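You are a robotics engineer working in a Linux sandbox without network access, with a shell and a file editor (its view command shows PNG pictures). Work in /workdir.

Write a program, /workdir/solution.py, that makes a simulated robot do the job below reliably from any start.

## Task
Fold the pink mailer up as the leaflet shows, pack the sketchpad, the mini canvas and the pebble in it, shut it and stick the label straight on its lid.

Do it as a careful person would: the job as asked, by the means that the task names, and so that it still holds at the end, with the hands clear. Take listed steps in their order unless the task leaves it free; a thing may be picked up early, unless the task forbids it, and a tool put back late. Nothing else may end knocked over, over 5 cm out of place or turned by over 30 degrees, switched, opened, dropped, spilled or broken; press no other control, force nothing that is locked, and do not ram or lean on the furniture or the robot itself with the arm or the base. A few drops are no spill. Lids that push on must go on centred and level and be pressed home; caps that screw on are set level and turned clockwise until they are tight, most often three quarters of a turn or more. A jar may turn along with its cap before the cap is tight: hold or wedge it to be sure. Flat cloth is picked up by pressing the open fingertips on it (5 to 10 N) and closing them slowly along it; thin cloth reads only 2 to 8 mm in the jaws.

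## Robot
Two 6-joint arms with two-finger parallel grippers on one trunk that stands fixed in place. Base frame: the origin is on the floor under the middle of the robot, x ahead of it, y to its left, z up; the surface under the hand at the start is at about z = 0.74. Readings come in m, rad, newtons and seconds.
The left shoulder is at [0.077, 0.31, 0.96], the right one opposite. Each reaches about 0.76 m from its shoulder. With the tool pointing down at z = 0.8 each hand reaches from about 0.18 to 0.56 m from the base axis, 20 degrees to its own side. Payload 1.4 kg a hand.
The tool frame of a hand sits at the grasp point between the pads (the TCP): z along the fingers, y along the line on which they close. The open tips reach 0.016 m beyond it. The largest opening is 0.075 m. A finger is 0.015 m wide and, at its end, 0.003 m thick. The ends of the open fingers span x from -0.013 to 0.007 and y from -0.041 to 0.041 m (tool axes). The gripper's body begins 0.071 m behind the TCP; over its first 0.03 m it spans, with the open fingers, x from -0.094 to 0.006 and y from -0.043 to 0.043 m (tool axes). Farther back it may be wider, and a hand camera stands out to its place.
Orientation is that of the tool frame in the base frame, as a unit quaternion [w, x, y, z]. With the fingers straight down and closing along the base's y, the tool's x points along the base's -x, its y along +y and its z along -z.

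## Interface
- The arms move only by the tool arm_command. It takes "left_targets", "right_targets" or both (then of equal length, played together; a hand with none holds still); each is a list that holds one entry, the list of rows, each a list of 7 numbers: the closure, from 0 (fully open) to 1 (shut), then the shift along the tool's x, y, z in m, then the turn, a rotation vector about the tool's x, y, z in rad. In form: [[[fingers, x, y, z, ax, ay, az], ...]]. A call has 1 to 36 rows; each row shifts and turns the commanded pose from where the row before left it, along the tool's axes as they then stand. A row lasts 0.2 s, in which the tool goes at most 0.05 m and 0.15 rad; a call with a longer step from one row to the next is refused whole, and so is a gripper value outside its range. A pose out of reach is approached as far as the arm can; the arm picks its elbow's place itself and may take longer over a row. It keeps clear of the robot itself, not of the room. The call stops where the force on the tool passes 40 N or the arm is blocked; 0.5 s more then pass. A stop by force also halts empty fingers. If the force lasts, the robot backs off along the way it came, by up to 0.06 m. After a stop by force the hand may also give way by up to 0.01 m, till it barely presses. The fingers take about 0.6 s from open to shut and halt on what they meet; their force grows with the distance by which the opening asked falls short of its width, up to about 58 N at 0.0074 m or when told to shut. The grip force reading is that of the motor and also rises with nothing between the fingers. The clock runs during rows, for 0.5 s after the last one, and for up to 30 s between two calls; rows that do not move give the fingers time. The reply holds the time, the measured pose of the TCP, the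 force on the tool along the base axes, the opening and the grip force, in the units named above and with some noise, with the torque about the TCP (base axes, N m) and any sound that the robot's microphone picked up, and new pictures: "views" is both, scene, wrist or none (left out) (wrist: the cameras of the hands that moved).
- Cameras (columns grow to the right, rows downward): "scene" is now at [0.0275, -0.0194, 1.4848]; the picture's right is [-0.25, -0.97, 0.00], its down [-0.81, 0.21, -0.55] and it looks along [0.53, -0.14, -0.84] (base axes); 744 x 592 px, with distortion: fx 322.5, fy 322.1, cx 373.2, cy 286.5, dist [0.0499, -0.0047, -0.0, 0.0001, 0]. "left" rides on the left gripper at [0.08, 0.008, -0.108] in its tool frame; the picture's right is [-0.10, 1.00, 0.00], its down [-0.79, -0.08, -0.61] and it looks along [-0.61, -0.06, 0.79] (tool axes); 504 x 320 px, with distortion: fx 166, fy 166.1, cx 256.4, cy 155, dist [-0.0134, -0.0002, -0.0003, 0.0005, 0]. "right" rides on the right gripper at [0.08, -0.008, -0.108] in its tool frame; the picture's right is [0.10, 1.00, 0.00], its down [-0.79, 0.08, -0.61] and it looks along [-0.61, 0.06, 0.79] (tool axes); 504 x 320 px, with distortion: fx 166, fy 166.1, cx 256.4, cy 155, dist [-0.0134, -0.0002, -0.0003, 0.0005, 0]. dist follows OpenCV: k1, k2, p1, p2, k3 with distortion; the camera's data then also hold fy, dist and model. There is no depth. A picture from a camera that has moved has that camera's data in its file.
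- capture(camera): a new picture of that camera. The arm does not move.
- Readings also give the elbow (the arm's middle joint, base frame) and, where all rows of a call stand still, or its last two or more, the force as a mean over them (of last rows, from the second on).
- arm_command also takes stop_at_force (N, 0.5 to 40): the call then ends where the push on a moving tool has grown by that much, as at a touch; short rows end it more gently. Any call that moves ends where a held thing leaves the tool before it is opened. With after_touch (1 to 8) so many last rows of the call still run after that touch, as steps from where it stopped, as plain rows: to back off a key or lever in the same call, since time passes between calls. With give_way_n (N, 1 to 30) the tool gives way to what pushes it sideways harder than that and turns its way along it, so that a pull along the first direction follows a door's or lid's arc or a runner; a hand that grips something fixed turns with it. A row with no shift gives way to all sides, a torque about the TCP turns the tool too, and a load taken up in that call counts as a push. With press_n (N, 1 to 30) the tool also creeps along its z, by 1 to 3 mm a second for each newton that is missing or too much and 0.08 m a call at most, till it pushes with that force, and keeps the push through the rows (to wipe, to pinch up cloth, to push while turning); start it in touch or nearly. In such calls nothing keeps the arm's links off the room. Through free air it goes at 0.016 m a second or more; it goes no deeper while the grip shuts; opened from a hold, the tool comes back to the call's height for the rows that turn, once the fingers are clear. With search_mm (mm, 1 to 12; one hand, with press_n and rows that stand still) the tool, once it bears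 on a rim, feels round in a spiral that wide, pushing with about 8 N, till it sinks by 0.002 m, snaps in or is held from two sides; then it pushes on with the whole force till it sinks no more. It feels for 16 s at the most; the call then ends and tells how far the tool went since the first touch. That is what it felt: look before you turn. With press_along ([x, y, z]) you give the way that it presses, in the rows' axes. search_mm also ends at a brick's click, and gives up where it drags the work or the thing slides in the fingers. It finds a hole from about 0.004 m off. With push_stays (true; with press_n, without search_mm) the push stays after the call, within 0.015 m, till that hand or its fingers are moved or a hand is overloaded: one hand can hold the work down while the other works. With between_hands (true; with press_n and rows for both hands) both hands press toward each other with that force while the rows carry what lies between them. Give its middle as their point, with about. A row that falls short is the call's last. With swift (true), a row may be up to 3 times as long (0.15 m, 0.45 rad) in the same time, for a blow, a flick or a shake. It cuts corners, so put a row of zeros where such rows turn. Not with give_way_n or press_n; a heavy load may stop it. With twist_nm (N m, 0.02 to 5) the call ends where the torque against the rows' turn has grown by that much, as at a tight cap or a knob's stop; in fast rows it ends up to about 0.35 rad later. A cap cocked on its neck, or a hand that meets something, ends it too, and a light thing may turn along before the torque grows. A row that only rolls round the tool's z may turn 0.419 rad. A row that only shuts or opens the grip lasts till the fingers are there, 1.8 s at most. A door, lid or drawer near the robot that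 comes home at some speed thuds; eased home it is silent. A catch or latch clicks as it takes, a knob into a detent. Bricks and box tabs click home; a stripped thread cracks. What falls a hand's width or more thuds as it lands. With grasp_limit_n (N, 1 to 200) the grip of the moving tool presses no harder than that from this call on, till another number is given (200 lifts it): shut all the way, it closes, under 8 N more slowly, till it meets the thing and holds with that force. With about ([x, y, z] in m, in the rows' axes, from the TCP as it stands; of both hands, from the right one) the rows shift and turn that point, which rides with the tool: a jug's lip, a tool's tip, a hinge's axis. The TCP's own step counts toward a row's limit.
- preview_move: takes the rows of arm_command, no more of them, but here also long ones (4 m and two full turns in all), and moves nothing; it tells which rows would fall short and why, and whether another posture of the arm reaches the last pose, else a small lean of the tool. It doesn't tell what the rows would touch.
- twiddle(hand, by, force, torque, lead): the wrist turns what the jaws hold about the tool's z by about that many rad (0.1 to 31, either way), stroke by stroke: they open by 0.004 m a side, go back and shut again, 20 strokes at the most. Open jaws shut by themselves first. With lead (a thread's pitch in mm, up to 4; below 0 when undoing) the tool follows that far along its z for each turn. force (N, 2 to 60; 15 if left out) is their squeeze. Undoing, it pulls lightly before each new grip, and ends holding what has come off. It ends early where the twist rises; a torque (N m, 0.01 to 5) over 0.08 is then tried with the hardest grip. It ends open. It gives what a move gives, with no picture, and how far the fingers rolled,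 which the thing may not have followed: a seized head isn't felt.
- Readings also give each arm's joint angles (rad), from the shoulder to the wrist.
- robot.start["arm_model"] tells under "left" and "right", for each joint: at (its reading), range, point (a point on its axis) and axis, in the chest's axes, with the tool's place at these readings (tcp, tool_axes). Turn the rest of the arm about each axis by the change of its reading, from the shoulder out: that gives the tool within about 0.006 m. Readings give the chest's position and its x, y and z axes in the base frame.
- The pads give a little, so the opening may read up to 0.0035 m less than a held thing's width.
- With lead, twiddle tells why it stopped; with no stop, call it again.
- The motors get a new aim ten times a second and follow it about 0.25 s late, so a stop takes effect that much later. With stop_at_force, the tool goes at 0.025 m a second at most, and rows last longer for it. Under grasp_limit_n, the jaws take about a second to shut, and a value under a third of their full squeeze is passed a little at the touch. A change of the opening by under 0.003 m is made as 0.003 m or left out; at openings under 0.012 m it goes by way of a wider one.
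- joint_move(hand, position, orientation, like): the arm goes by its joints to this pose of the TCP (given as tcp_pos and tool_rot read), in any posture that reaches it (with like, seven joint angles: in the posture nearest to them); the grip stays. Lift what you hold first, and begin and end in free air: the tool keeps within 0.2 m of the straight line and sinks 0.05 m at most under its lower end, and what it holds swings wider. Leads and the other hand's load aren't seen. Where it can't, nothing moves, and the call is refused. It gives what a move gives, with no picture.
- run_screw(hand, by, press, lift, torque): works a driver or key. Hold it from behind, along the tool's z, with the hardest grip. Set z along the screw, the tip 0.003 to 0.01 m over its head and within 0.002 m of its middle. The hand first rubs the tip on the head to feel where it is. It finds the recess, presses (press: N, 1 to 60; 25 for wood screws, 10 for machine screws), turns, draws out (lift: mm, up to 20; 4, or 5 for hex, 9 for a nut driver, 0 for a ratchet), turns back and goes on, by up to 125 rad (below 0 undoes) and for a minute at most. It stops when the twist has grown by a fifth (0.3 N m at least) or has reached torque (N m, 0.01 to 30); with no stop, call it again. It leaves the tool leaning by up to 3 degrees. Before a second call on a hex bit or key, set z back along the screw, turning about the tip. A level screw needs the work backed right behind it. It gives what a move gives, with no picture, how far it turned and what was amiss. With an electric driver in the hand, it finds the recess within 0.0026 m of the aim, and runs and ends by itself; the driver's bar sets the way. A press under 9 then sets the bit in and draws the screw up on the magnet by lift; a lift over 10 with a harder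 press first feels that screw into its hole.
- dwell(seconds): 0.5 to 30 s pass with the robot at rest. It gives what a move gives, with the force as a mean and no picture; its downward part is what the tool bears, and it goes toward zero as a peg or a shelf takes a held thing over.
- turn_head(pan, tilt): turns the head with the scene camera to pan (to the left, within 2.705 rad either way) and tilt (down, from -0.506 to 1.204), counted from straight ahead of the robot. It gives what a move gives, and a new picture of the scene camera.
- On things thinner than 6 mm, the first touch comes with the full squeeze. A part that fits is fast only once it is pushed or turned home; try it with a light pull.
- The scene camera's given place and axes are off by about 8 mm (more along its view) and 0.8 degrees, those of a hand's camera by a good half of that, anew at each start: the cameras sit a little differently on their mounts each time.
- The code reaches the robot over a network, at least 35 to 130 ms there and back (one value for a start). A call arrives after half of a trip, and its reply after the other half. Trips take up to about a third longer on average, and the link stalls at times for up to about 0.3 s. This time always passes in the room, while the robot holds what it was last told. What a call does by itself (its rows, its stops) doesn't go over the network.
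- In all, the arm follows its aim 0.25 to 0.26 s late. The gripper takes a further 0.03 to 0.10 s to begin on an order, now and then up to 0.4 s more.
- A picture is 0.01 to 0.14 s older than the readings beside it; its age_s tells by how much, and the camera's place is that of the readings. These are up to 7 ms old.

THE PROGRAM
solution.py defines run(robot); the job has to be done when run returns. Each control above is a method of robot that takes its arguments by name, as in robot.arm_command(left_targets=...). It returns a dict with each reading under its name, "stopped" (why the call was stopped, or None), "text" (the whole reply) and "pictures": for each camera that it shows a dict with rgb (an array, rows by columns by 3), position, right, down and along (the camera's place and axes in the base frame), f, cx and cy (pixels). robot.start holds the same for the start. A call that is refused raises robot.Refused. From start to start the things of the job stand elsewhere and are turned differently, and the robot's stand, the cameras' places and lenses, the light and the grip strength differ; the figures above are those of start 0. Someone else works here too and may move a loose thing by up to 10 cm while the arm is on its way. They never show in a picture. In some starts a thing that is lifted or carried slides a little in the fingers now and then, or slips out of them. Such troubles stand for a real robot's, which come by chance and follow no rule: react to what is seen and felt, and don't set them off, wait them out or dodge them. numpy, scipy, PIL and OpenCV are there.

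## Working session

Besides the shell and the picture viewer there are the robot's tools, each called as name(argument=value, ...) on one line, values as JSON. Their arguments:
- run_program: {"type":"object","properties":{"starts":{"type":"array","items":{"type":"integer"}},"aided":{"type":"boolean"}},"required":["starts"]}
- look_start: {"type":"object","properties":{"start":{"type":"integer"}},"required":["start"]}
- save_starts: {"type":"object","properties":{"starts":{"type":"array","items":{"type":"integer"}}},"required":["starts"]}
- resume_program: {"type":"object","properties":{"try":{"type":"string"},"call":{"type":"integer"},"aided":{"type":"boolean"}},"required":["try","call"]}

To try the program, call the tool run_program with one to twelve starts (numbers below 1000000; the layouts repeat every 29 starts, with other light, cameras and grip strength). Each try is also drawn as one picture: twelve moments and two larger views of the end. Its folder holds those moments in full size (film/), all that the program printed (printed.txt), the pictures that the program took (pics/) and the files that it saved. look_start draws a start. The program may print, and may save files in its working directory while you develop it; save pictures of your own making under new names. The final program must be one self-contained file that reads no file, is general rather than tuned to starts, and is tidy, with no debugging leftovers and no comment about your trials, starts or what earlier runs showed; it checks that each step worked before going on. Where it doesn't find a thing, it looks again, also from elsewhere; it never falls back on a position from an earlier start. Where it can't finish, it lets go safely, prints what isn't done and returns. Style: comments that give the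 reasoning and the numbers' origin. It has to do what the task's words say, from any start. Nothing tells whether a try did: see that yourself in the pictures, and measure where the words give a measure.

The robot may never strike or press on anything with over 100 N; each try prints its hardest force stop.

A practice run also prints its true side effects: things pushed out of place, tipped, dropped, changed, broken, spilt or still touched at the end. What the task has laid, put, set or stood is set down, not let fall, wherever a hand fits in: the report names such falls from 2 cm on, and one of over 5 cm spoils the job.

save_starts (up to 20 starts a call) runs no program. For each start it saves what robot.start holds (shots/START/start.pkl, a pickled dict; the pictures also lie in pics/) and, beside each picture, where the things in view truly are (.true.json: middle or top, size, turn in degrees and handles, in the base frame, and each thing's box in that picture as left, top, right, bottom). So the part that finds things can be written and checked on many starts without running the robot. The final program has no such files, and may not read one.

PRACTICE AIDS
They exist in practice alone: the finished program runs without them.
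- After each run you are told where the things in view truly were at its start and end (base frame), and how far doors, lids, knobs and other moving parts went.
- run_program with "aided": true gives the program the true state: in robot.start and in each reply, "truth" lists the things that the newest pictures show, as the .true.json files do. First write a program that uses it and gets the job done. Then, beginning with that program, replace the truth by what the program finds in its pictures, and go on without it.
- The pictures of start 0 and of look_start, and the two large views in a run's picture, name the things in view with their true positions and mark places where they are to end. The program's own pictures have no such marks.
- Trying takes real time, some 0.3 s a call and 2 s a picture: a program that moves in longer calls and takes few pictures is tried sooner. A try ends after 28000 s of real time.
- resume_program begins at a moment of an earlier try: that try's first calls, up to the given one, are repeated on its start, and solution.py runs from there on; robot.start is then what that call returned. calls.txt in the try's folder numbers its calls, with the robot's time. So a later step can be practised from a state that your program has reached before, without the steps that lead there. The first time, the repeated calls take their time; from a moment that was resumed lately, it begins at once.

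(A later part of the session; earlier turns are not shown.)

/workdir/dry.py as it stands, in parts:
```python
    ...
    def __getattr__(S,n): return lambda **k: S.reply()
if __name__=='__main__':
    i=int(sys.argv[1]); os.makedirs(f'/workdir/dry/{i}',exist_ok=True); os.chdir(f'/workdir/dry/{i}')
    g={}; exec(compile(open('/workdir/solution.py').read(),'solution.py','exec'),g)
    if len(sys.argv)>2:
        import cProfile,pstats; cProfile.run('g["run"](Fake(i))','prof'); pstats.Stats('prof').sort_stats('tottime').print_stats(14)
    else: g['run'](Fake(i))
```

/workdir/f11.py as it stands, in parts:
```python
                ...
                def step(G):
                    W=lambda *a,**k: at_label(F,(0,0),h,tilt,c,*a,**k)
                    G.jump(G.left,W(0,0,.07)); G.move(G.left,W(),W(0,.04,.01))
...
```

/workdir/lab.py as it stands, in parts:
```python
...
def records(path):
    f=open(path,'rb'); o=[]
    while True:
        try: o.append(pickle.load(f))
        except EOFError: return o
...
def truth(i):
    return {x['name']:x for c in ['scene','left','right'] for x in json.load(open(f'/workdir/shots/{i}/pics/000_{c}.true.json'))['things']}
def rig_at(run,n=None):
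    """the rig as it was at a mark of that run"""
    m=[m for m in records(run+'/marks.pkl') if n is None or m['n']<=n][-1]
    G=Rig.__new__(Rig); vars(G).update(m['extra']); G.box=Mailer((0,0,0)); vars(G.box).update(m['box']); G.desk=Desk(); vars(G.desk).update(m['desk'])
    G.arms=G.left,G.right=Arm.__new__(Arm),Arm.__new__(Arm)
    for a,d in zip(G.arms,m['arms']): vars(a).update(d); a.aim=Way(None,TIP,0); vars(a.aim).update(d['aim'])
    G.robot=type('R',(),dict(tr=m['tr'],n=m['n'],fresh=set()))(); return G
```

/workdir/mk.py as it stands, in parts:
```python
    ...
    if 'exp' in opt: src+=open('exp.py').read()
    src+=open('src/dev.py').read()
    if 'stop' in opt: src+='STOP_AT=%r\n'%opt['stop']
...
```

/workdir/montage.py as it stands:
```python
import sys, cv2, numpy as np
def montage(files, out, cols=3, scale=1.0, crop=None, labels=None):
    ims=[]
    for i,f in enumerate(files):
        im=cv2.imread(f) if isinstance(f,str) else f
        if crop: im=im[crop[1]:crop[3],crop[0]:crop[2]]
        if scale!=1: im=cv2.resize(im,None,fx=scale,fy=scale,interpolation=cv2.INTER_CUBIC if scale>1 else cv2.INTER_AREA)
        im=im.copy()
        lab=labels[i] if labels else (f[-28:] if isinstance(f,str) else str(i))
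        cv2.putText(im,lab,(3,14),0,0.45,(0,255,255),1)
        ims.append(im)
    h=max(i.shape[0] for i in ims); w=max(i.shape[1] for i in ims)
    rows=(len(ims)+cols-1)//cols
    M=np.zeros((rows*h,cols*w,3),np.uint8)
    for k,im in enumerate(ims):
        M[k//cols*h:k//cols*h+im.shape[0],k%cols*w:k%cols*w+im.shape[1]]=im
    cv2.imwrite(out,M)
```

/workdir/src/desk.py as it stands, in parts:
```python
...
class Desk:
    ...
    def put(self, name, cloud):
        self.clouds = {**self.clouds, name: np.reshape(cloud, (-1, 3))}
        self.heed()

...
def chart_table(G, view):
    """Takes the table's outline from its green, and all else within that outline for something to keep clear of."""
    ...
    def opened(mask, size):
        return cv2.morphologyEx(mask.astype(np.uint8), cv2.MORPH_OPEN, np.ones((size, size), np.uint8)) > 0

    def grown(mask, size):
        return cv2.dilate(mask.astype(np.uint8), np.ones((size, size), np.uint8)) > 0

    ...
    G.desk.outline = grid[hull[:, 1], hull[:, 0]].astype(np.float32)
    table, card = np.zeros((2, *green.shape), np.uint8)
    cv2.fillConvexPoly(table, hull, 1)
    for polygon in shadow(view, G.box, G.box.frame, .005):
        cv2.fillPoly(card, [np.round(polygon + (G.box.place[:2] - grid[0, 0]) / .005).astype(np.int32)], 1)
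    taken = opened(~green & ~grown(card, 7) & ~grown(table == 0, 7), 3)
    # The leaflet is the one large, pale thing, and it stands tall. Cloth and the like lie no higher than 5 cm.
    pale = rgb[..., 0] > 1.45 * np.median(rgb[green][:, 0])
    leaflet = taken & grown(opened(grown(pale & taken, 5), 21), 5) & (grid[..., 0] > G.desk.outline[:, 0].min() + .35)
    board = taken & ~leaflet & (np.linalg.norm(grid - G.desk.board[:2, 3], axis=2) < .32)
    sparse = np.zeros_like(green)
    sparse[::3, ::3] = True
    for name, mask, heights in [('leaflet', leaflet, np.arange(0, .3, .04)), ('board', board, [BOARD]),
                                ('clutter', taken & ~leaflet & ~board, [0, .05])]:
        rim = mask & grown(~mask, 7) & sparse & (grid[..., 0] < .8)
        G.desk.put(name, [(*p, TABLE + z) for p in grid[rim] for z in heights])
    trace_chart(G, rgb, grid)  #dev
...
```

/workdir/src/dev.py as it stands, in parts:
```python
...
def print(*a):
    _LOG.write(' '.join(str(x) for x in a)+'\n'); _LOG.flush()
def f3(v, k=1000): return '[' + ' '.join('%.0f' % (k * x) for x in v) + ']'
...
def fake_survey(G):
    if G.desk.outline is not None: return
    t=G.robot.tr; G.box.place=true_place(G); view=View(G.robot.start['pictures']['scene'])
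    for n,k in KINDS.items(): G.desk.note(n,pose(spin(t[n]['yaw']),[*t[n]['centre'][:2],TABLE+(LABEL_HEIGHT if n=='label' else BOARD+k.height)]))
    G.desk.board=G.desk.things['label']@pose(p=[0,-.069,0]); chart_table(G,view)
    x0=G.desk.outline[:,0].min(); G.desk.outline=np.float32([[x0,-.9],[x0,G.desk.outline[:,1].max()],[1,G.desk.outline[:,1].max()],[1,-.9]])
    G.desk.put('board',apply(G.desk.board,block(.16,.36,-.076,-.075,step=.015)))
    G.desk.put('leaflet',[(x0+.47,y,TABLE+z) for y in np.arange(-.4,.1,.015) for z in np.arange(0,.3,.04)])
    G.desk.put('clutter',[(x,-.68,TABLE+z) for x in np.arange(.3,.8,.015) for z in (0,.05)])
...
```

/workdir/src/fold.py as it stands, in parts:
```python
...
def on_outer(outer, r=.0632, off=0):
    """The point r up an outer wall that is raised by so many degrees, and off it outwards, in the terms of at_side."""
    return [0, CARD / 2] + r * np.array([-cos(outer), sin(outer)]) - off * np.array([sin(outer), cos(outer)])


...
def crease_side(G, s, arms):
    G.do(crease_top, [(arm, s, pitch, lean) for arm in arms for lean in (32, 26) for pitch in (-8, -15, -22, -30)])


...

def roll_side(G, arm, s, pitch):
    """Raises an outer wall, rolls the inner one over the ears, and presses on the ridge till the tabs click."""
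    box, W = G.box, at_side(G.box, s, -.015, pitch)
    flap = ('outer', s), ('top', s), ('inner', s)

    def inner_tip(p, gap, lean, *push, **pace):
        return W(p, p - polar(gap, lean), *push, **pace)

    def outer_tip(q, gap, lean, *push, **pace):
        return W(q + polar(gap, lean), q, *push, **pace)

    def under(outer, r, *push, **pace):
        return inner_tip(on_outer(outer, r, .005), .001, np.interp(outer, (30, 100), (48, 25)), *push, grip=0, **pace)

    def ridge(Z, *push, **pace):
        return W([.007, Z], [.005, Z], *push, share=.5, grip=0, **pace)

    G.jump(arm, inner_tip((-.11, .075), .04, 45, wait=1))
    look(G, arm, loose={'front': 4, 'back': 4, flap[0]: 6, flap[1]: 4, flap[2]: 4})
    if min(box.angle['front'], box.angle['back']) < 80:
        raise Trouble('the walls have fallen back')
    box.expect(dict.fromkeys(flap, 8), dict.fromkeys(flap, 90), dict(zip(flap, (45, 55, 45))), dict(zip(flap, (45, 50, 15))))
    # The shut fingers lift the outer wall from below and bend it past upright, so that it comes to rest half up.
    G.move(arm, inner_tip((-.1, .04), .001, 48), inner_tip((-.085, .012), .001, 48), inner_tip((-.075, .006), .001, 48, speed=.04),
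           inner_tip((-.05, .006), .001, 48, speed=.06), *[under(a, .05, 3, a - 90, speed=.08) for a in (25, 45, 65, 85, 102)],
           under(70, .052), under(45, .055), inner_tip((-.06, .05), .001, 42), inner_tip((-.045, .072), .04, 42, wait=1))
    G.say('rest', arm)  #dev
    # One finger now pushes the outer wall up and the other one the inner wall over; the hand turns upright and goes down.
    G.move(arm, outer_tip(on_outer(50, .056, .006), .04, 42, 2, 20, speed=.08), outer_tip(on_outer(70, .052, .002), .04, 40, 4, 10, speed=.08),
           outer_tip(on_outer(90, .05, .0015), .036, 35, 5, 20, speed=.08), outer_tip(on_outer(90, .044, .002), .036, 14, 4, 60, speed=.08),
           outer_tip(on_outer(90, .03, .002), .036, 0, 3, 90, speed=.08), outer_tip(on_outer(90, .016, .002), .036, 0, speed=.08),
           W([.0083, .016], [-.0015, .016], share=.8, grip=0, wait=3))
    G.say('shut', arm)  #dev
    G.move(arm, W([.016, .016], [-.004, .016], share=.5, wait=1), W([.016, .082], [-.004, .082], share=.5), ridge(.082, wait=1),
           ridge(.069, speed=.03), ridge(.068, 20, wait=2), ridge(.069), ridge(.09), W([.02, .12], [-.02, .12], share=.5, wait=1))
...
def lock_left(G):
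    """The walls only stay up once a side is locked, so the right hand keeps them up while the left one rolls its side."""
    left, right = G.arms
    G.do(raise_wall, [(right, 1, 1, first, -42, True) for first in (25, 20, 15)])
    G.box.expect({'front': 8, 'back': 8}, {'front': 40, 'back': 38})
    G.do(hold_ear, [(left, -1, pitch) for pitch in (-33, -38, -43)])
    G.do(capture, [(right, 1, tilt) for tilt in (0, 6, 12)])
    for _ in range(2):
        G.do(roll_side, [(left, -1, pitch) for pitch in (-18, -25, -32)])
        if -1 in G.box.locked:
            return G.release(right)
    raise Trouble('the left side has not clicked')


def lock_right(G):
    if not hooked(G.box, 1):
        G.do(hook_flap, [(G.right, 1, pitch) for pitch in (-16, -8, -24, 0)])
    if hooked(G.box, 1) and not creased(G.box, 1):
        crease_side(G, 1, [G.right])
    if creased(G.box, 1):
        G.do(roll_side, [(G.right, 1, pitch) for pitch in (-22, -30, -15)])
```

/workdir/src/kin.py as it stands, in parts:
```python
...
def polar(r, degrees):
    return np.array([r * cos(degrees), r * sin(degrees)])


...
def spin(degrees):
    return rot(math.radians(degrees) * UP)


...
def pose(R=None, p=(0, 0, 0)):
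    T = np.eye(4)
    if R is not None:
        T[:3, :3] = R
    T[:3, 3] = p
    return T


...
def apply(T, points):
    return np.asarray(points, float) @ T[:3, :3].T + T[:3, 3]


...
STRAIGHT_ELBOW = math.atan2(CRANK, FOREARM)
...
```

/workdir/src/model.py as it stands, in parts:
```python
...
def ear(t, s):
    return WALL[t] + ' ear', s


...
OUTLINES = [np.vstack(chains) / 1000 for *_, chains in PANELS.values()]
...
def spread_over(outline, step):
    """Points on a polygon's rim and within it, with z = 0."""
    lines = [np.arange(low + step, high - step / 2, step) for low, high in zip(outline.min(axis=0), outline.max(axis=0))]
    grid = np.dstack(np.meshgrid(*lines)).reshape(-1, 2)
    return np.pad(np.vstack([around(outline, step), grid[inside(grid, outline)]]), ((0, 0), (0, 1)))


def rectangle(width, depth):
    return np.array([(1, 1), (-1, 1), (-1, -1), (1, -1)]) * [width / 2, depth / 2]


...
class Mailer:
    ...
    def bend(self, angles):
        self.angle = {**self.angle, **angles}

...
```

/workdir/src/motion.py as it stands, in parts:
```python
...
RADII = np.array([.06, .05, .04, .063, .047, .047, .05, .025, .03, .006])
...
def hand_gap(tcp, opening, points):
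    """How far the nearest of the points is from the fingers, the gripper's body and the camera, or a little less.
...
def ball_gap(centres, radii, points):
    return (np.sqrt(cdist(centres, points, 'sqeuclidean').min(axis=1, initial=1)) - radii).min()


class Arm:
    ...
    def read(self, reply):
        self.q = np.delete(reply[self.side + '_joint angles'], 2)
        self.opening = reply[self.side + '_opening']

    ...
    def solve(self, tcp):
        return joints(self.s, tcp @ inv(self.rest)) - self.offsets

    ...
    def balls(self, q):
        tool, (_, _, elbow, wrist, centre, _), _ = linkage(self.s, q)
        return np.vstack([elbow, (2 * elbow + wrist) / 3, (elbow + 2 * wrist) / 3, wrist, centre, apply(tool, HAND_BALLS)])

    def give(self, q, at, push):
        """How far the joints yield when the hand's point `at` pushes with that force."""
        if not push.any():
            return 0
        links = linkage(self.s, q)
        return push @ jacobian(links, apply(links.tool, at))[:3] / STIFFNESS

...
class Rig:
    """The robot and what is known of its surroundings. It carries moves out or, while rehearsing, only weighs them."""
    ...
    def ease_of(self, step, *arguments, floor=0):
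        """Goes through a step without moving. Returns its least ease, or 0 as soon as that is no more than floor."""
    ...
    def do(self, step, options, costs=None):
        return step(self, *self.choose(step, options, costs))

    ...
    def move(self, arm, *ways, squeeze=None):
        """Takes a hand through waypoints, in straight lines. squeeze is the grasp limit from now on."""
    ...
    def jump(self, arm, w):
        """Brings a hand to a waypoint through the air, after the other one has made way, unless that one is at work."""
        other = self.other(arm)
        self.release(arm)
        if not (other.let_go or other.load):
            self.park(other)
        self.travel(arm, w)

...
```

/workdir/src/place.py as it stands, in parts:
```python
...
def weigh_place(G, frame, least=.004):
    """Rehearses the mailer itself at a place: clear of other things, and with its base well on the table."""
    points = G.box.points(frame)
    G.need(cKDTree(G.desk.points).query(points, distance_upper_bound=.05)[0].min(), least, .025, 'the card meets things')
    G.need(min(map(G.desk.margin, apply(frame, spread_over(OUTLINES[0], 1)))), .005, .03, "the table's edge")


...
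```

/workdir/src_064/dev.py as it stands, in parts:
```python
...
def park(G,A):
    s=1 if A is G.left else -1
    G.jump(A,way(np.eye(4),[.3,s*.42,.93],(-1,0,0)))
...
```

View /workdir/m1.png

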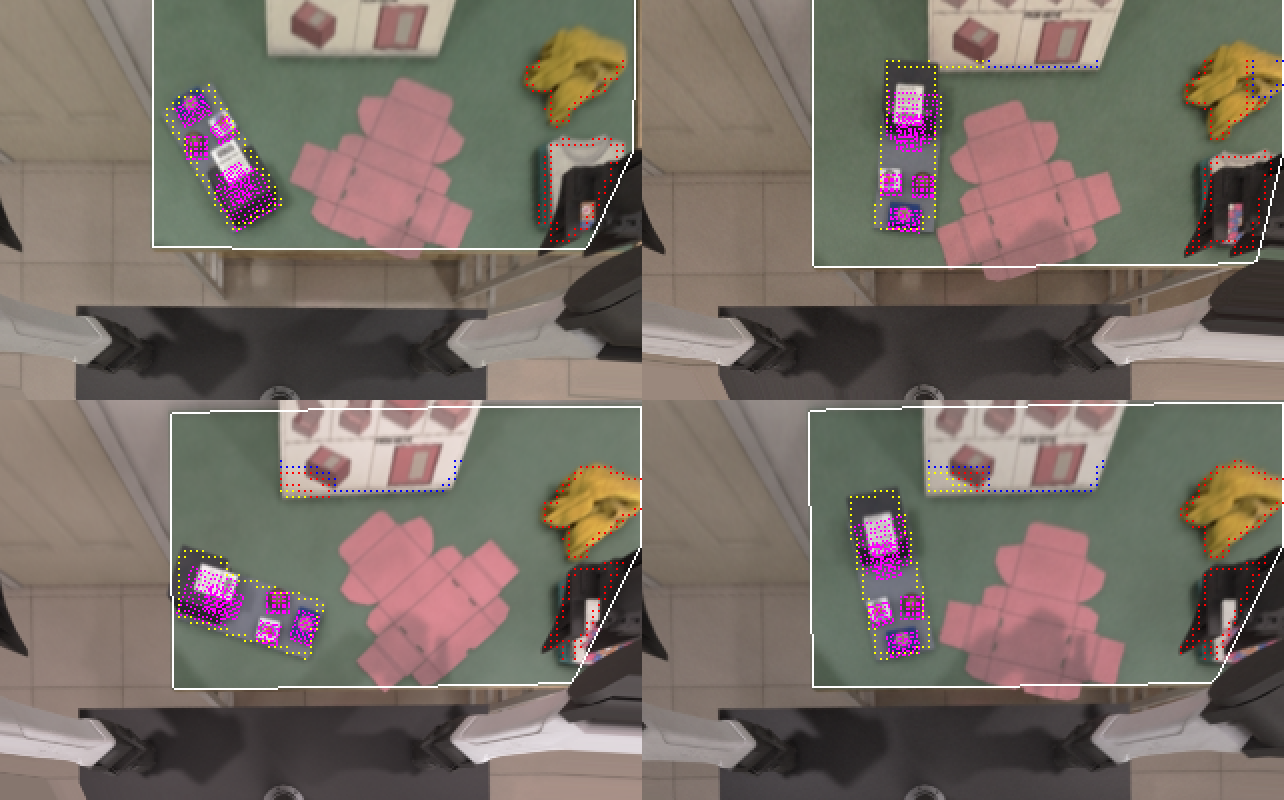

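```bash
cd /workdir && python3 - <<'E'
s=open('src/desk.py').read()
s=s.replace("grown(opened(grown(pale & taken, 5), 21), 5)","grown(opened(grown(pale & taken, 11), 27), 5)")
open('src/desk.py','w').write(s)
s=open('src/dev.py').read()
s=s.replace("""chart_table(G,view)
    x0=G.desk.outline[:,0].min(); G.desk.outline=np.float32([[x0,-.9],[x0,G.desk.outline[:,1].max()],[1,G.desk.outline[:,1].max()],[1,-.9]])""","""chart_table(G,view)
    x0=G.desk.outline[:,0].min(); G.desk.outline=np.float32([[x0,-.9],[x0,G.desk.outline[:,1].max()],[1,G.desk.outline[:,1].max()],[1,-.9]])""")
open('src/dev.py','w').write(s)
E
cat >> lab.py <<'E'
def dry_at(i,name,k=0):
    """the rig at a mark of a dry run"""
    n=[m['n'] for m in records(f'/workdir/dry/{i}/marks.pkl') if m['name'] and name in m['name']][k]
    return rig_at(f'/workdir/dry/{i}',n)
def area(G,work,xs,ys,yaws,clear=False):
    """a map of ease (0-9) or of the first letter of what is in the way"""
    code={'out of reach':'r','a joint ends':'j','the wrist is singular':'w','the trunk':'t','the other arm':'a','the table':'T','other things':'o','the mailer':'m','the card meets things':'c',"the table's edge":'e'}
    if clear: G.desk.clouds={}; G.desk.put('x',[(2,2,2)]); G.desk.outline=np.float32([[0,-1],[0,1],[1,1],[1,-1]])
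    for a in G.arms: a.let_go=a.hold=None
    def at(G,p):
        for a in G.arms: G.park(a)
        G.box.place=np.array(p,float); weigh_place(G,G.box.frame); work(G)
    print('yaw '+' '.join(('x=%.2f'%x).ljust(len(ys)) for x in xs),'y',ys[0],ys[-1])
    for yaw in yaws:
        row=[]
        for x in xs:
            s=''
            for y in ys:
                e=G.ease_of(at,(x,y,yaw)); s+=str(min(9,int(e*10))) if e>0 else code.get(G.why,'?')
            row.append(s.ljust(6))
        print('%4d'%yaw,*row)
E
cat > t3.py <<'E'
from lab import *
G=dry_at(7,'locking the left')
xs=(.36,.39,.42,.45,.48); ys=np.round(np.arange(0,-.37,-.04),2); yaws=range(-160,-79,10)
def back(G): G.do(raise_wall, [(G.right, 1, 1, first, -42, True) for first in (25, 20, 15)])
def up(G): G.box.bend({'back':91})
def hold(G): up(G); G.do(hold_ear, [(G.left, -1, pitch) for pitch in (-33, -38, -43)])
def cap(G): up(G); G.do(capture, [(G.right, 1, tilt) for tilt in (0, 6, 12)])
def roll(G): G.box.bend({'back':91,'front':90}); G.do(roll_side, [(G.left, -1, pitch) for pitch in (-18, -25, -32)])
for w in (back,hold,cap,roll,lock_left): print(w.__name__); area(G,w,xs,ys,yaws,True)
E
time python3 t3.py
```

```text
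back
yaw x=0.36     x=0.39     x=0.42     x=0.45     x=0.48     y 0.0 -0.36
-160 jjjjj99987 jjjj499999 jjj0999999 jjj6999999 jj29999987
-150 jjj8999876 jj69999999 j499999999 3999999990 89999989jj
-140 5999887777 9999999999 999999999j 99999996jj 999997jjrr
-130 9988776663 999999998j 99999993jj 999982jjrr rrrjjjrrrr
-120 9999888441 99999994jj 478751jjrj rjjjjjrrrr rrrrrrrrrr
-110 999988881j j14542jjjr rrjjjjjrrr rrrrrrrrrr rrrrrrrrrr
-100 jj35653jjj rrjjjjjjrj rrrjrrrrrr rrrrrrrrrr rrrrrrrrrr
 -90 rrjjjjjjjj rrrrrrrrjr rrrrrrrrrr rrrrrrrrrr rrrrrrrrrr
 -80 rrrrjjjjjr rrrrrrjrrr rrrrrrrrrr rrrrrrrrrr rrrrrrrrrr
hold
yaw x=0.36     x=0.39     x=0.42     x=0.45     x=0.48     y 0.0 -0.36
-160 9999994rrr 999999rrrr 99999rrrrr 9999rrrrrr 999rrrrrrr
-150 9999999rrr 9999995rrr 999999rrrr 99999rrrrr 9999rrrrrr
-140 99999998rr 9999999rrr 9999994rrr 999999rrrr 99999rrrrr
-130 99999999rr 99999995rr 9999999rrr 999999rrrr 999995rrrr
-120 99999999rr 99999999rr 9999998rrr 9999998rrr 999999rrrr
-110 99999999rr 99999999rr 99999991rr 9999989rrr 999999rrrr
-100 99999999rr 99999999rr 99999990rr 9999999rrr 9999990rrr
 -90 99999995rr 99999994rr 9999999rrr 9999999rrr 999999rrrr
 -80 6666666rrr 9999998rrr 9999999rrr 9999990rrr 999999rrrr
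cap
yaw x=0.36     x=0.39     x=0.42     x=0.45     x=0.48     y 0.0 -0.36
-160 9999999999 9999999999 9999999999 9999999999 8999999999
-150 9999999999 9999999999 9999999999 9999999999 7999999999
-140 9999999999 9999999999 9999999999 9999999999 9999999999
-130 9999999999 9999999999 9999999999 8999999999 9899999999
-120 9999999999 9999999999 9999999999 8999999999 9999999999
-110 9999999999 9999999999 9999999999 9999999999 9989999999
-100 9999999999 9999999999 9999999999 9899999999 8998999998
 -90 999999999j 9999999990 8999999994 9999999997 9899889887
 -80 99999995jj 99999997jj 99999999jj 998999990j 999677872j
roll
yaw x=0.36     x=0.39     x=0.42     x=0.45     x=0.48     y 0.0 -0.36
-160 rrrrrrrrrr rrrrrrrrrr rrrrrrrrrr rrrrrrrrrr rrrrrrrrrr
-150 rrrrrrrrrr rrrrrrrrrr rrrrrrrrrr rrrrrrrrrr rrrrrrrrrr
-140 47861rrrrr rrrrrrrrrr rrrrrrrrrr rrrrrrrrrr rrrrrrrrrr
-130 9998999rrr 9999999rrr 699995rrrr rrrrrrrrrr rrrrrrrrrr
-120 99999994rr 9999999rrr 8999994rrr 999999rrrr 99999rrrrr
-110 99999996rr 9999999rrr 9999998rrr 999999rrrr 999993rrrr
-100 99999992rr 9999989rrr 9999998rrr 999999rrrr 999996rrrr
 -90 8521234ttt 9999998rrr 9999993rrr 999999rrrr 999993rrrr
 -80 tttttttttt 555555tttt 999999rrrr 999989rrrr 99999rrrrr
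lock_left
yaw x=0.36     x=0.39     x=0.42     x=0.45     x=0.48     y 0.0 -0.36
-160 jjjjjrrrrr jjjjrrrrrr jjjjrrrrrr jjjrrrrrrr jjrrrrrrrr
-150 jjjrrrrrrr jjrrrrrrrr jrrrrrrrrr rrrrrrrrrr rrrrrrrrjj
-140 33331rrrrr rrrrrrrrrr rrrrrrrrrj rrrrrrrrjj rrrrrrjjrr
-130 2333333rrr 9989799rrj 699995rrjj rrrrrrjjrr rrrjjjrrrr
-120 33333333rr 8888444rjj 378551jjrj rjjjjjrrrr rrrrrrrrrr
-110 ttttttttrj j14542jjjr rrjjjjjrrr rrrrrrrrrr rrrrrrrrrr
-100 jjtttttjjj rrjjjjjjrj rrrjrrrrrr rrrrrrrrrr rrrrrrrrrr
 -90 rrjjjjjjjj rrrrrrrrjr rrrrrrrrrr rrrrrrrrrr rrrrrrrrrr
 -80 rrrrjjjjjr rrrrrrjrrr rrrrrrrrrr rrrrrrrrrr rrrrrrrrrr
real	0m33.745s
user	0m33.776s
sys	0m0.124s
```

```bash
cd /workdir && cat > t3.py <<'E'
from lab import *
xs=(.35,.37,.39,.41,.43,.45); ys=np.round(np.arange(-.1,-.31,-.02),2); yaws=range(-135,-104,6)
for i in map(int,sys.argv[1:]):
    G=dry_at(i,'locking the left'); print(i,G.desk.outline[:,0].min()); area(G,lock_left,xs,ys,yaws)
E
time python3 t3.py 4 13 15 17 19 16
```

```text
4 0.325
yaw x=0.35      x=0.37      x=0.39      x=0.41      x=0.43      x=0.45      y -0.1 -0.3
-135 cceeeeeeeee ccceeeeeeee ceeeeeeeeee eeeeeeeeeee ceeeeeeeeee cooorrrrrjj
-129 ceeeeeeeeee cceeeeeeeee ccceeeeeeee cceeeeeeeee cceeeeeeeee coorrrjjjjr
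-123 eeeeeeeeeee eceeeeeeeee ccceeeeeeee ceeeeeeeeee ceeeeeeeeee ccjjjjjjrrr
-117 ceeeeeeeeee cceeeeeeeee ccceeeeeeee ceceeeeeeee ccjjjjjjjrr ccrrrrrrjrr
-111 cceeeeeeeee cceeeeeeeee ccceeeeeeee ccceeeeeeee cjcjjrrrrrr ccjjrrrrrrr
-105 ceeeeeeeeee cceeeeeeeee ccceeeeeeee ccceeeeeeee cccrrrjrrrr crrcrrrrrrr
13 0.28
yaw x=0.35      x=0.37      x=0.39      x=0.41      x=0.43      x=0.45      y -0.1 -0.3
-135 ccceeeeeeee ccceeeeeeee ccceeeeeeee cccrrrrrrrr cccrrrrrrrr ccccrrrrrjj
-129 ccceeeeeeee ccceeeeeeee cccoooooorr cccoooooorr ccccoorrrjj ccccrrjjjjr
-123 ccceeeeeeee ccceeeeeeee cccooooooor cccoooooojj ccccoojjjjj ccccjjjjrrr
-117 ccceeeeeeee ccceeeeeeee cccoooooorj cccooojjjjj ccccjjjjjrr ccccrrrrjrr
-111 ccceeeeeeee ccceeeeeeee cccoooojjjj cccjjjjjjjr ccccjrrrrrr ccccrrcrrcr
-105 cceeeeeeeee cccttttttjj cccjjjjjjjj cccjjjjrrrr cccrrrjrrrr ccccccccccc
15 0.235
yaw x=0.35      x=0.37      x=0.39      x=0.41      x=0.43      x=0.45      y -0.1 -0.3
-135 cccccccoooo cccccccoorr ccccccrrrrr cccccccrrrr cccccrcrrrr ccccccrcrjj
-129 cccccccoooo cccccccooot ccccccoooor ccccccooorr cccccocrrjj cccccccjjcr
-123 ccccccccooo ccccccccott cccccccooor ccccccooojj ccccccccjcc cccccccjrcr
-117 ccccccccooo ccccccccttt ccccccccooj ccccccjjjjj ccccccjccrr ccccccccccc
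-111 cccccccoott ccccccccttt ccccccccjjj ccccccccccc ccccccccccc ccccccccccc
-105 ccccccctttt cccccccctjj ccccccccjjj ccccccccccc ccccccccccc cccccrccrcc
17 0.23
yaw x=0.35      x=0.37      x=0.39      x=0.41      x=0.43      x=0.45      y -0.1 -0.3
-135 ccooooooorr cccoooooorr ccooorrrrrr crrrrrrrrrr ccrrrrrrrrr ccccrccrcjj
-129 ccooooooo0r cccoooooort cccooooooor cccoooooorr ccccoccrccj ccccccccccc
-123 cccoooooo1r cccooooottt cccoooooorr cccoooooojj cccoccjccjc ccccccccrcc
-117 cocoooooo2r cccooottttt ccooooooorj ccccccccccc cccjccjccrc ccccrccrccr
-111 cccooo222tt cccottttttt ccooooojjjj ccccccccccc ccccccccccr ccccccccccc
-105 cccootttttt cccttttttjj ccjjjjjjjjj ccccccccccc ccccccccccr cccccrccrcc
19 0.24
yaw x=0.35      x=0.37      x=0.39      x=0.41      x=0.43      x=0.45      y -0.1 -0.3
-135 cccceeeeeee ccccooooorr cccoorrrrrr cccrrrrrrrr ccrrrrrrrrr cccrrrrrrjj
-129 ccccoooooor ccccoooooor ccccoooooor ccccooooorr cccooorrrjj cccrcrjcjjr
-123 ccccoooooor ccccoooottt ccccoooooor ccccooooojj ccccccccccc ccccccccccc
-117 cccooooooor ccccoottttt ccccooooooj ccccoojjjjj ccccccjccrc ccccccccccc
-111 ccccooo01tt ccccotttttt ccccooojjjj ccccjjcjjcr ccccccrccrc ccccccccccr
-105 cccccottttt cccctttttjj ccccjjjjjjj ccccccccccc cccccrccrcc ccccccrccrc
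16 0.215
yaw x=0.35      x=0.37      x=0.39      x=0.41      x=0.43      x=0.45      y -0.1 -0.3
-135 oooooo111rr ooooo0230rr oooo0rrrrrr orrrrrrrrrr rccrccrcrrr ccccccccccc
-129 ooooooo011r oooooo233rt oooo1626rrr ooooo001rrr coccoccrrcj ccccccccccc
-123 ooooooooo1r oooooooottt oooooooo4rr ccocc0ccrcc cocc0ccjjcj ccccccccccc
-117 cooooooooor oooootttttt ooooooooorj occoccjccjj ccccccccccc ccccccccccc
-111 coooooooott cootttttttt ccccccccccc ccccccccccc ccccccccccc ccccccccccc
-105 ccoottttttt ootttttttjj ccccccccccc ccccccccccc ccrccrccrcc ccccccccccc
real	0m50.090s
user	0m50.130s
sys	0m0.096s
```

```bash
cd /workdir && cat > t4.py <<'E'
from lab import *
def detail(G,arm,step,*args):
    rows=[]
    def weigh(G,a,w):
        tcp=w.tcp; q=a.solve(tcp); balls=a.balls(q+a.give(q,w.at,w.push)); gap=max(w.grip,2*abs(w.at[1]))
        g={n:(hand_gap(tcp,gap,c),ball_gap(balls[:5],RADII[:5],c)) for n,c in G.desk.clouds.items() if len(c)}
        n=min(g,key=lambda n:min(g[n])); rows.append('%s%s%s'%(n[:3],f3(g[n]),'' if q[2]-STRAIGHT_ELBOW>.25 else 'R') if min(g[n])<.02 else '.' if q[2]-STRAIGHT_ELBOW>.25 else 'R'); a.q_aim,a.aim=q,w
    old=Rig.weigh; Rig.weigh=weigh; G.ease_of(step,arm,*args); Rig.weigh=old; print(step.__name__,args,*rows)
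for i,p in ((13,(.39,-.24,-123)),(17,(.37,-.24,-129)),(19,(.39,-.24,-125)),(15,(.37,-.28,-129))):
    G=dry_at(i,'locking the left'); G.box.place=np.array(p); G.box.bend({'back':91,'front':90}); print(i)
    detail(G,G.left,hold_ear,-1,-33)
    for pitch in (-18,-32): detail(G,G.left,roll_side,-1,pitch)
E
python3 t4.py
```

```text
13
hold_ear (-1, -33) . . . . .
roll_side (-1, -18) lab[12 67] lab[-2 41] lab[-13 19] lab[-10 17] lab[6 25] fee[15 61] . . . . . . . . . . . R R R R R R R R R R R R
roll_side (-1, -32) lab[12 77] lab[6 58] ske[-1 80] ske[-4 73] ske[4 67] peb[11 85] . . . . . . . . . . . . . . . . . . . . . . .
17
hold_ear (-1, -33) . . . . .
roll_side (-1, -18) lab[18 64]R lab[10 39]R lab[1 17]R lab[1 17]R peb[15 83] . . . . R . . . R . . . R R R R R R R R R R R R
roll_side (-1, -32) lab[14 59] lab[9 31] lab[-1 4] lab[1 1] ske[-0 105] ske[9 122] . . . . . . . . . . . . . . . . . . . . . . .
19
hold_ear (-1, -33) . . . . .
roll_side (-1, -18) lab[6 65]R fee[-1 39]R fee[-12 11] lab[-11 6] lab[2 13] lab[13 38] . . . R . . . . . . . R R R R R R R R R R R R
roll_side (-1, -32) lab[1 59] lab[-6 31] lab[-17 3] lab[-15 -3] ske[-2 112] ske[3 128] ske[15 136] . . . . ske[16 134] . . . . . . . . . . . . . . . . .
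15
hold_ear (-1, -33) . R R R .
roll_side (-1, -18) R R peb[16 87]R peb[14 81]R ske[11 94]R ske[17 113]R R R R R R R R R R R R R R R R R R R R R R R R
roll_side (-1, -32) . min[19 137] min[4 112] ske[1 88] ske[-5 75] ske[5 96] ske[15 112] . . . . ske[17 106] . . . . . . . . . . . . . . . R R
```

```bash
cd /workdir && python3 - <<'E'
s=open('src/fold.py').read()
a=s.index("    def under(outer, r, *push, **pace):"); b=s.index("    def ridge(Z")
s=s[:a]+'''    def under(outer, off=0, force=0, **pace):
        # While the wall is flatter than the fingers, their side lifts its upper edge; later their tips push on its face.
        tilt = np.interp(outer, (30, 100), (lean, 25))
        p = on_outer(outer) + polar(.013, max(tilt, 90 - outer if outer > 90 - tilt else 0) * 0 + min(tilt, 90 - outer) - 90)
        p = p - polar(.005 + off, min(tilt, 90 - outer))
        return inner_tip((p[0], max(p[1], .006)), .001, tilt, force, max(outer - 90, -tilt), grip=0, **pace)

'''+s[b:]
s=s.replace('''        p = on_outer(outer) + polar(.013, max(tilt, 90 - outer if outer > 90 - tilt else 0) * 0 + min(tilt, 90 - outer) - 90)
        p = p - polar(.005 + off, min(tilt, 90 - outer))
        return inner_tip((p[0], max(p[1], .006)), .001, tilt, force, max(outer - 90, -tilt), grip=0, **pace)
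''','''        normal = min(tilt, 90 - outer)
        inwards, Z = on_outer(outer) + polar(.013, normal - 90) - polar(.005 + off, normal)
        return inner_tip((inwards, max(Z, .006)), .001, tilt, force, outer - 90, grip=0, **pace)
''')
s=s.replace("def roll_side(G, arm, s, pitch):","def roll_side(G, arm, s, pitch, lean):")
s=s.replace("G.jump(arm, inner_tip((-.11, .075), .04, 45, wait=1))","G.jump(arm, inner_tip((-.09, .085), .04, lean, wait=1))")
a=s.index("    G.move(arm, inner_tip((-.1, .04), .001, 48)"); b=s.index("    G.say('rest', arm)")
s=s[:a]+'''    start = min(box.angle[flap[0]], 45)
    G.move(arm, inner_tip((-.088, .045), .001, lean), under(start, .014, speed=.08), under(start, .004, speed=.04),
           *[under(outer, force=3, speed=.08) for outer in np.linspace(start, 102, 6)[1:]],
           under(70), under(45, .002), inner_tip((-.06, .05), .001, lean), inner_tip((-.045, .072), .04, 42, wait=1))
'''+s[b:]
s=s.replace("G.do(roll_side, [(left, -1, pitch) for pitch in (-18, -25, -32)])","G.do(roll_side, [(left, -1, pitch, lean) for lean in (44, 32) for pitch in (-18, -25, -32, -38)])")
s=s.replace("G.do(roll_side, [(G.right, 1, pitch) for pitch in (-22, -30, -15)])","G.do(roll_side, [(G.right, 1, pitch, lean) for lean in (44, 32) for pitch in (-22, -30, -15)])")
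open('src/fold.py','w').write(s)
s=open('src/place.py').read()
s=s.replace("""spread_over(OUTLINES[0], 1)))), .005, .03, "the table's edge")""","""spread_over(OUTLINES[0], 1)))), -.03, .015, "the table's edge")""")
s=s.replace("and with its base well on the table.","and with no more than a corner of its base off the table.")
open('src/place.py','w').write(s)
E
sed -n '/def under/,/def ridge/p' src/fold.py; sed -i 's/^xs=.*/xs=(.33,.35,.37,.39,.41,.43); ys=np.round(np.arange(-.12,-.33,-.02),2); yaws=range(-135,-104,6)/' t3.py; time python3 t3.py 4 13 15 17 19
```

```text
    def under(outer, off=0, force=0, **pace):
        # While the wall is flatter than the fingers, their side lifts its upper edge; later their tips push on its face.
        tilt = np.interp(outer, (30, 100), (lean, 25))
        normal = min(tilt, 90 - outer)
        inwards, Z = on_outer(outer) + polar(.013, normal - 90) - polar(.005 + off, normal)
        return inner_tip((inwards, max(Z, .006)), .001, tilt, force, outer - 90, grip=0, **pace)

    def ridge(Z, *push, **pace):
4 0.325
yaw x=0.33      x=0.35      x=0.37      x=0.39      x=0.41      x=0.43      y -0.12 -0.32
-135 eeeeeeeeeee ceeeeeeeeee cceeeeeeeee eeeeeeeeeee oooooooorrr oooooorrrrj
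-129 eeeeeeeeeee eeeeeeeeeee ceeeeeeeeee cceeeeeeeee cooooooorrj coooooorjjj
-123 eeeeeeeeeee eeeeeeeeeee ceeeeeeeeee cceeeeeeeee oooooooojjj ooooojjjjjr
-117 eeeeeeeeeee eeeeeeeeeee ceeeeeeeeee ccoooooo0jj ocooojjjjjj cjjjjjjjrrr
-111 ceeeeeeeeee ceeeeeeeeee ceeeeeeeeee ccoooojjjjj ccjjjjjjjrr jcjjrrrrrrr
-105 eeeeeeeeeee eeeeeeeeeee ceeeeeeeeee ccjjjjjjjjj ccjjjjrrrrj ccrrrjrrrrr
13 0.28
yaw x=0.33      x=0.35      x=0.37      x=0.39      x=0.41      x=0.43      y -0.12 -0.32
-135 cceeeeeeeee cceeeeeeeee ccoo2oo21rr ccooooo0rrr ccoooooorrr ccoooorrrrj
-129 cceeeeeeeee cceeeeeeeee ccoo33o300r ccoo2oo1orr ccoooooorrj cccoooorjjj
-123 ceeeeeeeeee cceeeeeeeee ccoo02033tr ccooo4o40rj ccooooo0jjj cccoojjjjjr
-117 ceeeeeeeeee ccoo111111t ccoo23ttttr ccooo4240jj ccooojjjjjj cccjjjjjrrr
-111 ceeeeeeeeee ccoo0222ttr ccotttttttj ccooo1jjjjj ccjjjjjjjrr cccjrrrrrrr
-105 ceeeeeeeeee cooottttttr ccttttttjjj ccjjjjjjjjj ccjjjjrrrrj ccrrrjrrrrr
15 0.235
yaw x=0.33      x=0.35      x=0.37      x=0.39      x=0.41      x=0.43      y -0.12 -0.32
-135 cccctcctttt cccccco1oor cccccc23orr ccccc0oorrr ccccccoorrr ccccocrrrrj
-129 ccccccctttt ccccccoooor cccccco0otr cccccoooorr ccccc0oorrj cccc0corjjj
-123 ccccccttttt ccccccco1or cccccccottr cccccco1orj cccccooojjj cccccccjccr
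-117 ccccccttttt cccccccoo0t ccccccctttr cccccccoojj cccccjjjjjj cccccjccrrr
-111 ccccccttttt ccccccoottr ccccccctttj cccccccjjjj ccccccccccc ccccccccccc
-105 ccccccttttt ccccccttttr ccccccctjjj cccccccjjjj ccccccccccc ccccccccccc
17 0.23
yaw x=0.33      x=0.35      x=0.37      x=0.39      x=0.41      x=0.43      y -0.12 -0.32
-135 ctttttttttt co01111111r cco03o130rr cooo000orrr oooooooorrr cooooorrrrj
-129 ccttttttttt coo1101011r cco332o21tr ccoo51313rr ccooo00orrj cccoccoccjj
-123 ccttttttttt cco1201012r cco3330tttr ccoo44o21rj ccoo1220jjj ccoccjccjcr
-117 ccctttttttt ocoo333332t ccoo3tttttr cooo44o2ojj ccccccccccc ccjccjccrcc
-111 ccttttttttt ccoo3332ttr ccotttttttj cooo30jjjjj ccccccccccc cccccccccrc
-105 ccttttttttt ccoottttttr ccttttttjjj cjjjjjjjjjj ccccccccccc cccccccccrc
19 0.24
yaw x=0.33      x=0.35      x=0.37      x=0.39      x=0.41      x=0.43      y -0.12 -0.32
-135 ccctttttttt ccc0111010r ccco0010orr ccoooo0orrr ccoooooorrr cooooorrrrj
-129 ccctttttttt ccc0101o01r ccco33011tr cccoo10o1rr cccooooorrj ccooooorjjj
-123 ccccttttttt ccco120o11r ccco330tttr cccoo4oo1rj cccoo22ojjj ccccccccccr
-117 ccctttttttt ccooo23232t ccco1tttttr cccoo4oo0jj cccoojjjjjj cccccjccrcr
-111 ccccttttttt cccoo332ttr cccottttttj cccoo1jjjjj cccjjcjjcrr cccccrccrcr
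-105 ccctttttttt ccccotttttr ccctttttjjj cccjjjjjjjj ccccccccccc ccccrccrccr
real	0m58.432s
user	0m58.476s
sys	0m0.072s
```

```bash
cd /workdir && python3 - <<'E'
s=open('t4.py').read()
s=s[:s.index('for i,p in')]+'''if __name__=='__main__':
  for i,p in ((4,(.41,-.22,-129)),(4,(.42,-.2,-125)),(13,(.39,-.22,-123)),(17,(.39,-.24,-123)),(19,(.39,-.24,-123)),(15,(.37,-.26,-129))):
    G=dry_at(i,'locking the left'); G.box.place=np.array(p); print(i,G.box.angle['outer',-1])
    detail(G,G.right,raise_wall,1,1,25,-42,True); G.box.bend({'back':91,'front':90})
    for pitch in (-25,-32): detail(G,G.left,roll_side,-1,pitch,32)
'''
s=s.replace("*rows)","re.sub(r'(\\. )+','.. ',' '.join(rows)))")
open('t4.py','w').write(s)
E
python3 t4.py
```

```text
4 20
raise_wall (1, 1, 25, -42, True) .. .
roll_side (-1, -25, 32) fee[19 108]R fee[2 81] fee[-17 48] fee[-16 50] fee[-5 82] fee[14 96] .. fee[3 77] fee[4 89] fee[4 76] fee[17 74] .. R R R R R R R
roll_side (-1, -32, 32) fee[10 100] fee[-8 72] fee[-16 35] fee[-13 37] fee[-5 70] fee[14 84] .. fee[3 65] fee[1 78] fee[0 67] fee[17 62] .. .
4 20
raise_wall (1, 1, 25, -42, True) .. .
roll_side (-1, -25, 32) .. fee[-0 75] fee[-17 38] fee[-15 40] fee[-6 72] fee[6 86] fee[20 96] .. fee[-2 68] fee[5 82] fee[7 70] fee[10 65] .. R
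roll_side (-1, -32, 32) fee[12 100] fee[-7 70] fee[-17 31] fee[-17 32] fee[-10 63] fee[5 77] fee[20 86] .. fee[-4 59] fee[0 75] fee[-2 65] fee[7 57] .. .
13 20
raise_wall (1, 1, 25, -42, True) .. .
roll_side (-1, -25, 32) .. ske[11 105] ske[13 105] .. .
roll_side (-1, -32, 32) .. ske[5 93] ske[7 94] .. .
17 20
raise_wall (1, 1, 25, -42, True) .. .
roll_side (-1, -25, 32) .. ske[13 133] ske[14 132] .. R R R .. R R R
roll_side (-1, -32, 32) .. ske[4 117] ske[8 116] .. .
19 20
raise_wall (1, 1, 25, -42, True) .. .
roll_side (-1, -25, 32) .. ske[17 136] ske[14 134] .. R R R .. R R R
roll_side (-1, -32, 32) .. ske[4 120] ske[5 118] ske[14 141] .. .
15 20
raise_wall (1, 1, 25, -42, True) .. .
roll_side (-1, -25, 32) .. boa[9 110] boa[7 111] .. R R R R R R R R R R R
roll_side (-1, -32, 32) .. boa[8 104] boa[6 105] ske[16 124] .. ske[18 119] .. .
```

```bash
cd /workdir && cat > t5.py <<'E'
from lab import *
def mirror(G):
    b=G.box; b.bend({('outer',1):20,('top',1):48,('inner',1):16,('outer',-1):0,('top',-1):0,('inner',-1):18})
def lockR(G):
    left,right=G.arms
    G.do(raise_wall, [(right, 1, 1, first, -42, True) for first in (25, 20, 15)])
    G.do(capture, [(left, -1, tilt) for tilt in (0, 6, 12)])
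    G.do(roll_side, [(right, 1, pitch, lean) for lean in (44, 32) for pitch in (-18, -25, -10, 0, 8)])
def lockL(G):
    G.box.locked=(1,); G.box.bend({n:90 for n in (('outer',1),('top',1),('inner',1),'front','back',ear(1,1),ear(-1,1))})
    G.do(hold_side,[(G.right,1,p) for p in (-25,-32,-15)])
    G.do(hook_flap, [(G.left, -1, pitch) for pitch in (-16, -8, -24, 0,-32)])
    crease_side(G,-1,[G.left])
    G.do(roll_side, [(G.left, -1, pitch, lean) for lean in (44, 32) for pitch in (-22, -30, -15)])
for i in map(int,sys.argv[1:]):
    G=dry_at(i,'locking the left'); mirror(G); print(i,G.desk.outline[:,0].min())
    area(G,lockR,(.37,.39,.41,.43,.45,.47),np.round(np.arange(-.1,-.31,-.03),2),range(-150,-109,10))
    G.box.bend({'front':90,'back':90})
    area(G,lockL,(.37,.4,.43,.46,.49),np.round(np.arange(-.1,-.35,-.03),2),range(-130,-59,14))
E
time python3 t5.py 7 4 13 15
```

```text
7 0.29
yaw x=0.37  x=0.39  x=0.41  x=0.43  x=0.45  x=0.47  y -0.1 -0.28
-150 eeeeeee rrrrrrr rrrrrrr jrrrrrr jrrrrrr jrrrrrr
-140 trrrrrr trrrrrr rrrrrrr rrrrrrr rrrrrrr rrrrrrj
-130 ttrrrrr trrrrrr rrrrrrr rrrrrrj rrrrjjj rjjjjjr
-120 tttrrrr mmrrrrr 0rrrrjj rrjjjjj jjjjrrr ccccccc
-110 tttrrrr 033rrjj jjjjjjj rrrrrrj rrrrrrr ccccccc
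yaw x=0.37    x=0.40    x=0.43    x=0.46    x=0.49    y -0.1 -0.34
-130 111111rrr 57771rrrr rrrrrrrrr rrrrrrrrr rrrrrrrrr
-116 333333rrr 199992rrr o4997rrrr o099rrrrr oo4rrrrrr
-102 777777rrr 999992rrr 99999rrrr 3898rrrrr o19rrrrrr
 -88 98790tttr 99996rrrr 9999rrrrr 9996rrrrr 999rrrrrr
 -74 ttttttttt 572ttttrr 999rrrrrr 996rrrrrr 89rrrrrrr
 -60 jtttttttt ttttttttt 0tttttttt 6jrrrrrrr 6rrrrrrrr
4 0.325
yaw x=0.37  x=0.39  x=0.41  x=0.43  x=0.45  x=0.47  y -0.1 -0.28
-150 ceeeeee eeeeeee oorrrrr jrrrrrr jrrrrrr jrrrrrr
-140 cceeeee eeeeeee ccrrrrr corrrrr corrrrr crrrrrj
-130 ecceeee cceeeee ccrrrrr ccrrrrj corrjjj cjjjjjr
-120 ceeeeee eeceeee crrrrjj occjjjj ccjjrrr rrrrrrr
-110 cceeeee cc0rrjj cjcjjjj rcrrrrj rrcrrrr crrrrrr
yaw x=0.37    x=0.40    x=0.43    x=0.46    x=0.49    y -0.1 -0.34
-130 ecceeeeee ceeeeeeee rcrrrrrrr rrrrrrrrr rrrrrrrrr
-116 ccceeeeee cooooooor cocooooor ccoooooor cooooorrr
-102 ceceeeeee ccoooooor ccccoooor cooooooor cocooooor
 -88 ccoootttr occooorrr cccooooor ccoooooor ccoooooor
 -74 eeeeeeeee c00ttttrr ccorrrrrr cocoorrrr coccooorr
 -60 eeeeeeeee ttttttttt ttttttttt cjrrrrrrr corrrrrrr
13 0.28
yaw x=0.37  x=0.39  x=0.41  x=0.43  x=0.45  x=0.47  y -0.1 -0.28
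-150 cccrrrr ccrrrrr ccrrrrr jcrrrrr ccrrrrr ccrrrrr
-140 ccccrrr cccrrrr ccccrrr ccccrrr ccrrrrr ccccrrj
-130 cccccrr cccccrr ccrccrr ccrcrrj ccrcjjj ccccjjr
-120 cccccrr cccccrr cccccjj cccccjj cccccrr ccccccc
-110 cccccrr cccccjj cccccjj cccrccj ccccccc ccccccc
yaw x=0.37    x=0.40    x=0.43    x=0.46    x=0.49    y -0.1 -0.34
-130 cccccorrr ccoccrrrr ccrcrrrrr cccrrrrrr cccccrrrr
-116 cccccorrr cccccoorr cccccooor cccccooor ccccoorrr
-102 cccccorrr cccccorrr cccccoorr ccccccorr ccccccoor
 -88 ccccoottr ccccorrrr ccccccrrr ccccccrrr ccccccorr
 -74 tcccttttt cccccttrr cccccorrr cccccorrr cccccorrr
 -60 ccttttttt ccttttttt ccttttttt ccccrrrrr ccccorrrr
15 0.235
yaw x=0.37  x=0.39  x=0.41  x=0.43  x=0.45  x=0.47  y -0.1 -0.28
-150 ccccrrr ccccrrr ccccrrr cccrrrr ccccrrr ccrrrrr
-140 cccccrr ccccrrr cccrrrr ccccrrr ccrrrrr ccccccc
-130 cccccrr ccccrrr ccccrrr ccccrrj ccccjjj ccccccc
-120 cccccrr ccccccr ccccccc ccccjjj ccccccc ccccccc
-110 ccccrrc ccccccc ccccccc ccccccc ccccccc ccccccc
yaw x=0.37    x=0.40    x=0.43    x=0.46    x=0.49    y -0.1 -0.34
-130 ccccc0rrr cccccrrrr crrcrrrrr ccrrrrrrr rcrrrrrrr
-116 cccccccrr cocccocrr ccccorrrr cccccrrrr ccooorrrr
-102 cccccccco cccccoccr ccoccccrr cccccrcrr cccocrrrr
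 -88 ccccccccr cccccccco cccccccco cccccccco cccccoorr
 -74 ccccctctt cccccccor cccccccor cccccccco cccccccoo
 -60 ccccttttt ccccccttt ccccccctt cccccccrr cccccccrr
real	0m38.994s
user	0m39.046s
sys	0m0.088s
```

```bash
cd /workdir && python3 - <<'E'
from lab import *
for i in (4,15):
    t=truth(i); print({k:v for k,v in t['label feeder'].items() if k!='box'})
for i in range(20):
    t=truth(i); l=t['label']; F=pose(spin(l['yaw']),l['centre']); G=dry_at(i,'creasing')
    print(i,'edge %.2f'%G.desk.outline[:,0].min(),'feeder',f3(apply(F,[0,.041,0])[:2]),'pad',f3(t['sketchpad']['centre'][:2]),'min y %.0f'%(1000*apply(G.desk.board,np.c_[rectangle(.15,.35),[0]*4])[:,1].min()),end=' | ' if i%2==0 else '\n')
E
ls runs/063*/pics | tail -12 | grep png | tr '\n' ' '
```

```text
{'name': 'label feeder', 'centre': [0.459, 0.093, 0.783], 'size': [0.12, 0.118, 0.075], 'yaw': 121.0, 'tilt': 0, 'foot_top_z': [0.746, 0.821]}
{'name': 'label feeder', 'centre': [0.461, 0.186, 0.783], 'size': [0.12, 0.118, 0.075], 'yaw': -18.0, 'tilt': 0, 'foot_top_z': [0.746, 0.821]}
0 edge 0.24 feeder [583 142] pad [330 119] min y 42 | 1 edge 0.22 feeder [560 175] pad [311 128] min y 47
2 edge 0.23 feeder [536 73] pad [293 146] min y -18 | 3 edge 0.20 feeder [324 133] pad [576 102] min y 24
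4 edge 0.32 feeder [459 93] pad [675 225] min y -5 | 5 edge 0.27 feeder [662 182] pad [414 235] min y 96
6 edge 0.28 feeder [465 134] pad [674 280] min y 36 | 7 edge 0.29 feeder [646 226] pad [447 382] min y 127
8 edge 0.29 feeder [655 230] pad [415 313] min y 138 | 9 edge 0.28 feeder [644 116] pad [395 165] min y 30
10 edge 0.23 feeder [556 68] pad [590 320] min y -6 | 11 edge 0.28 feeder [637 112] pad [384 134] min y 32
12 edge 0.24 feeder [550 189] pad [298 159] min y 80 | 13 edge 0.28 feeder [657 27] pad [404 48] min y -53
14 edge 0.25 feeder [648 146] pad [396 176] min y 64 | 15 edge 0.23 feeder [462 186] pad [383 -55] min y -108
16 edge 0.22 feeder [301 96] pad [542 177] min y 4 | 17 edge 0.23 feeder [593 99] pad [344 50] min y -29
18 edge 0.23 feeder [346 231] pad [563 363] min y 133 | 19 edge 0.24 feeder [585 88] pad [338 27] min y -54
425_left.png 426_scene.png 429_left.png 430_scene.png 432_left.png 433_scene.png 
```

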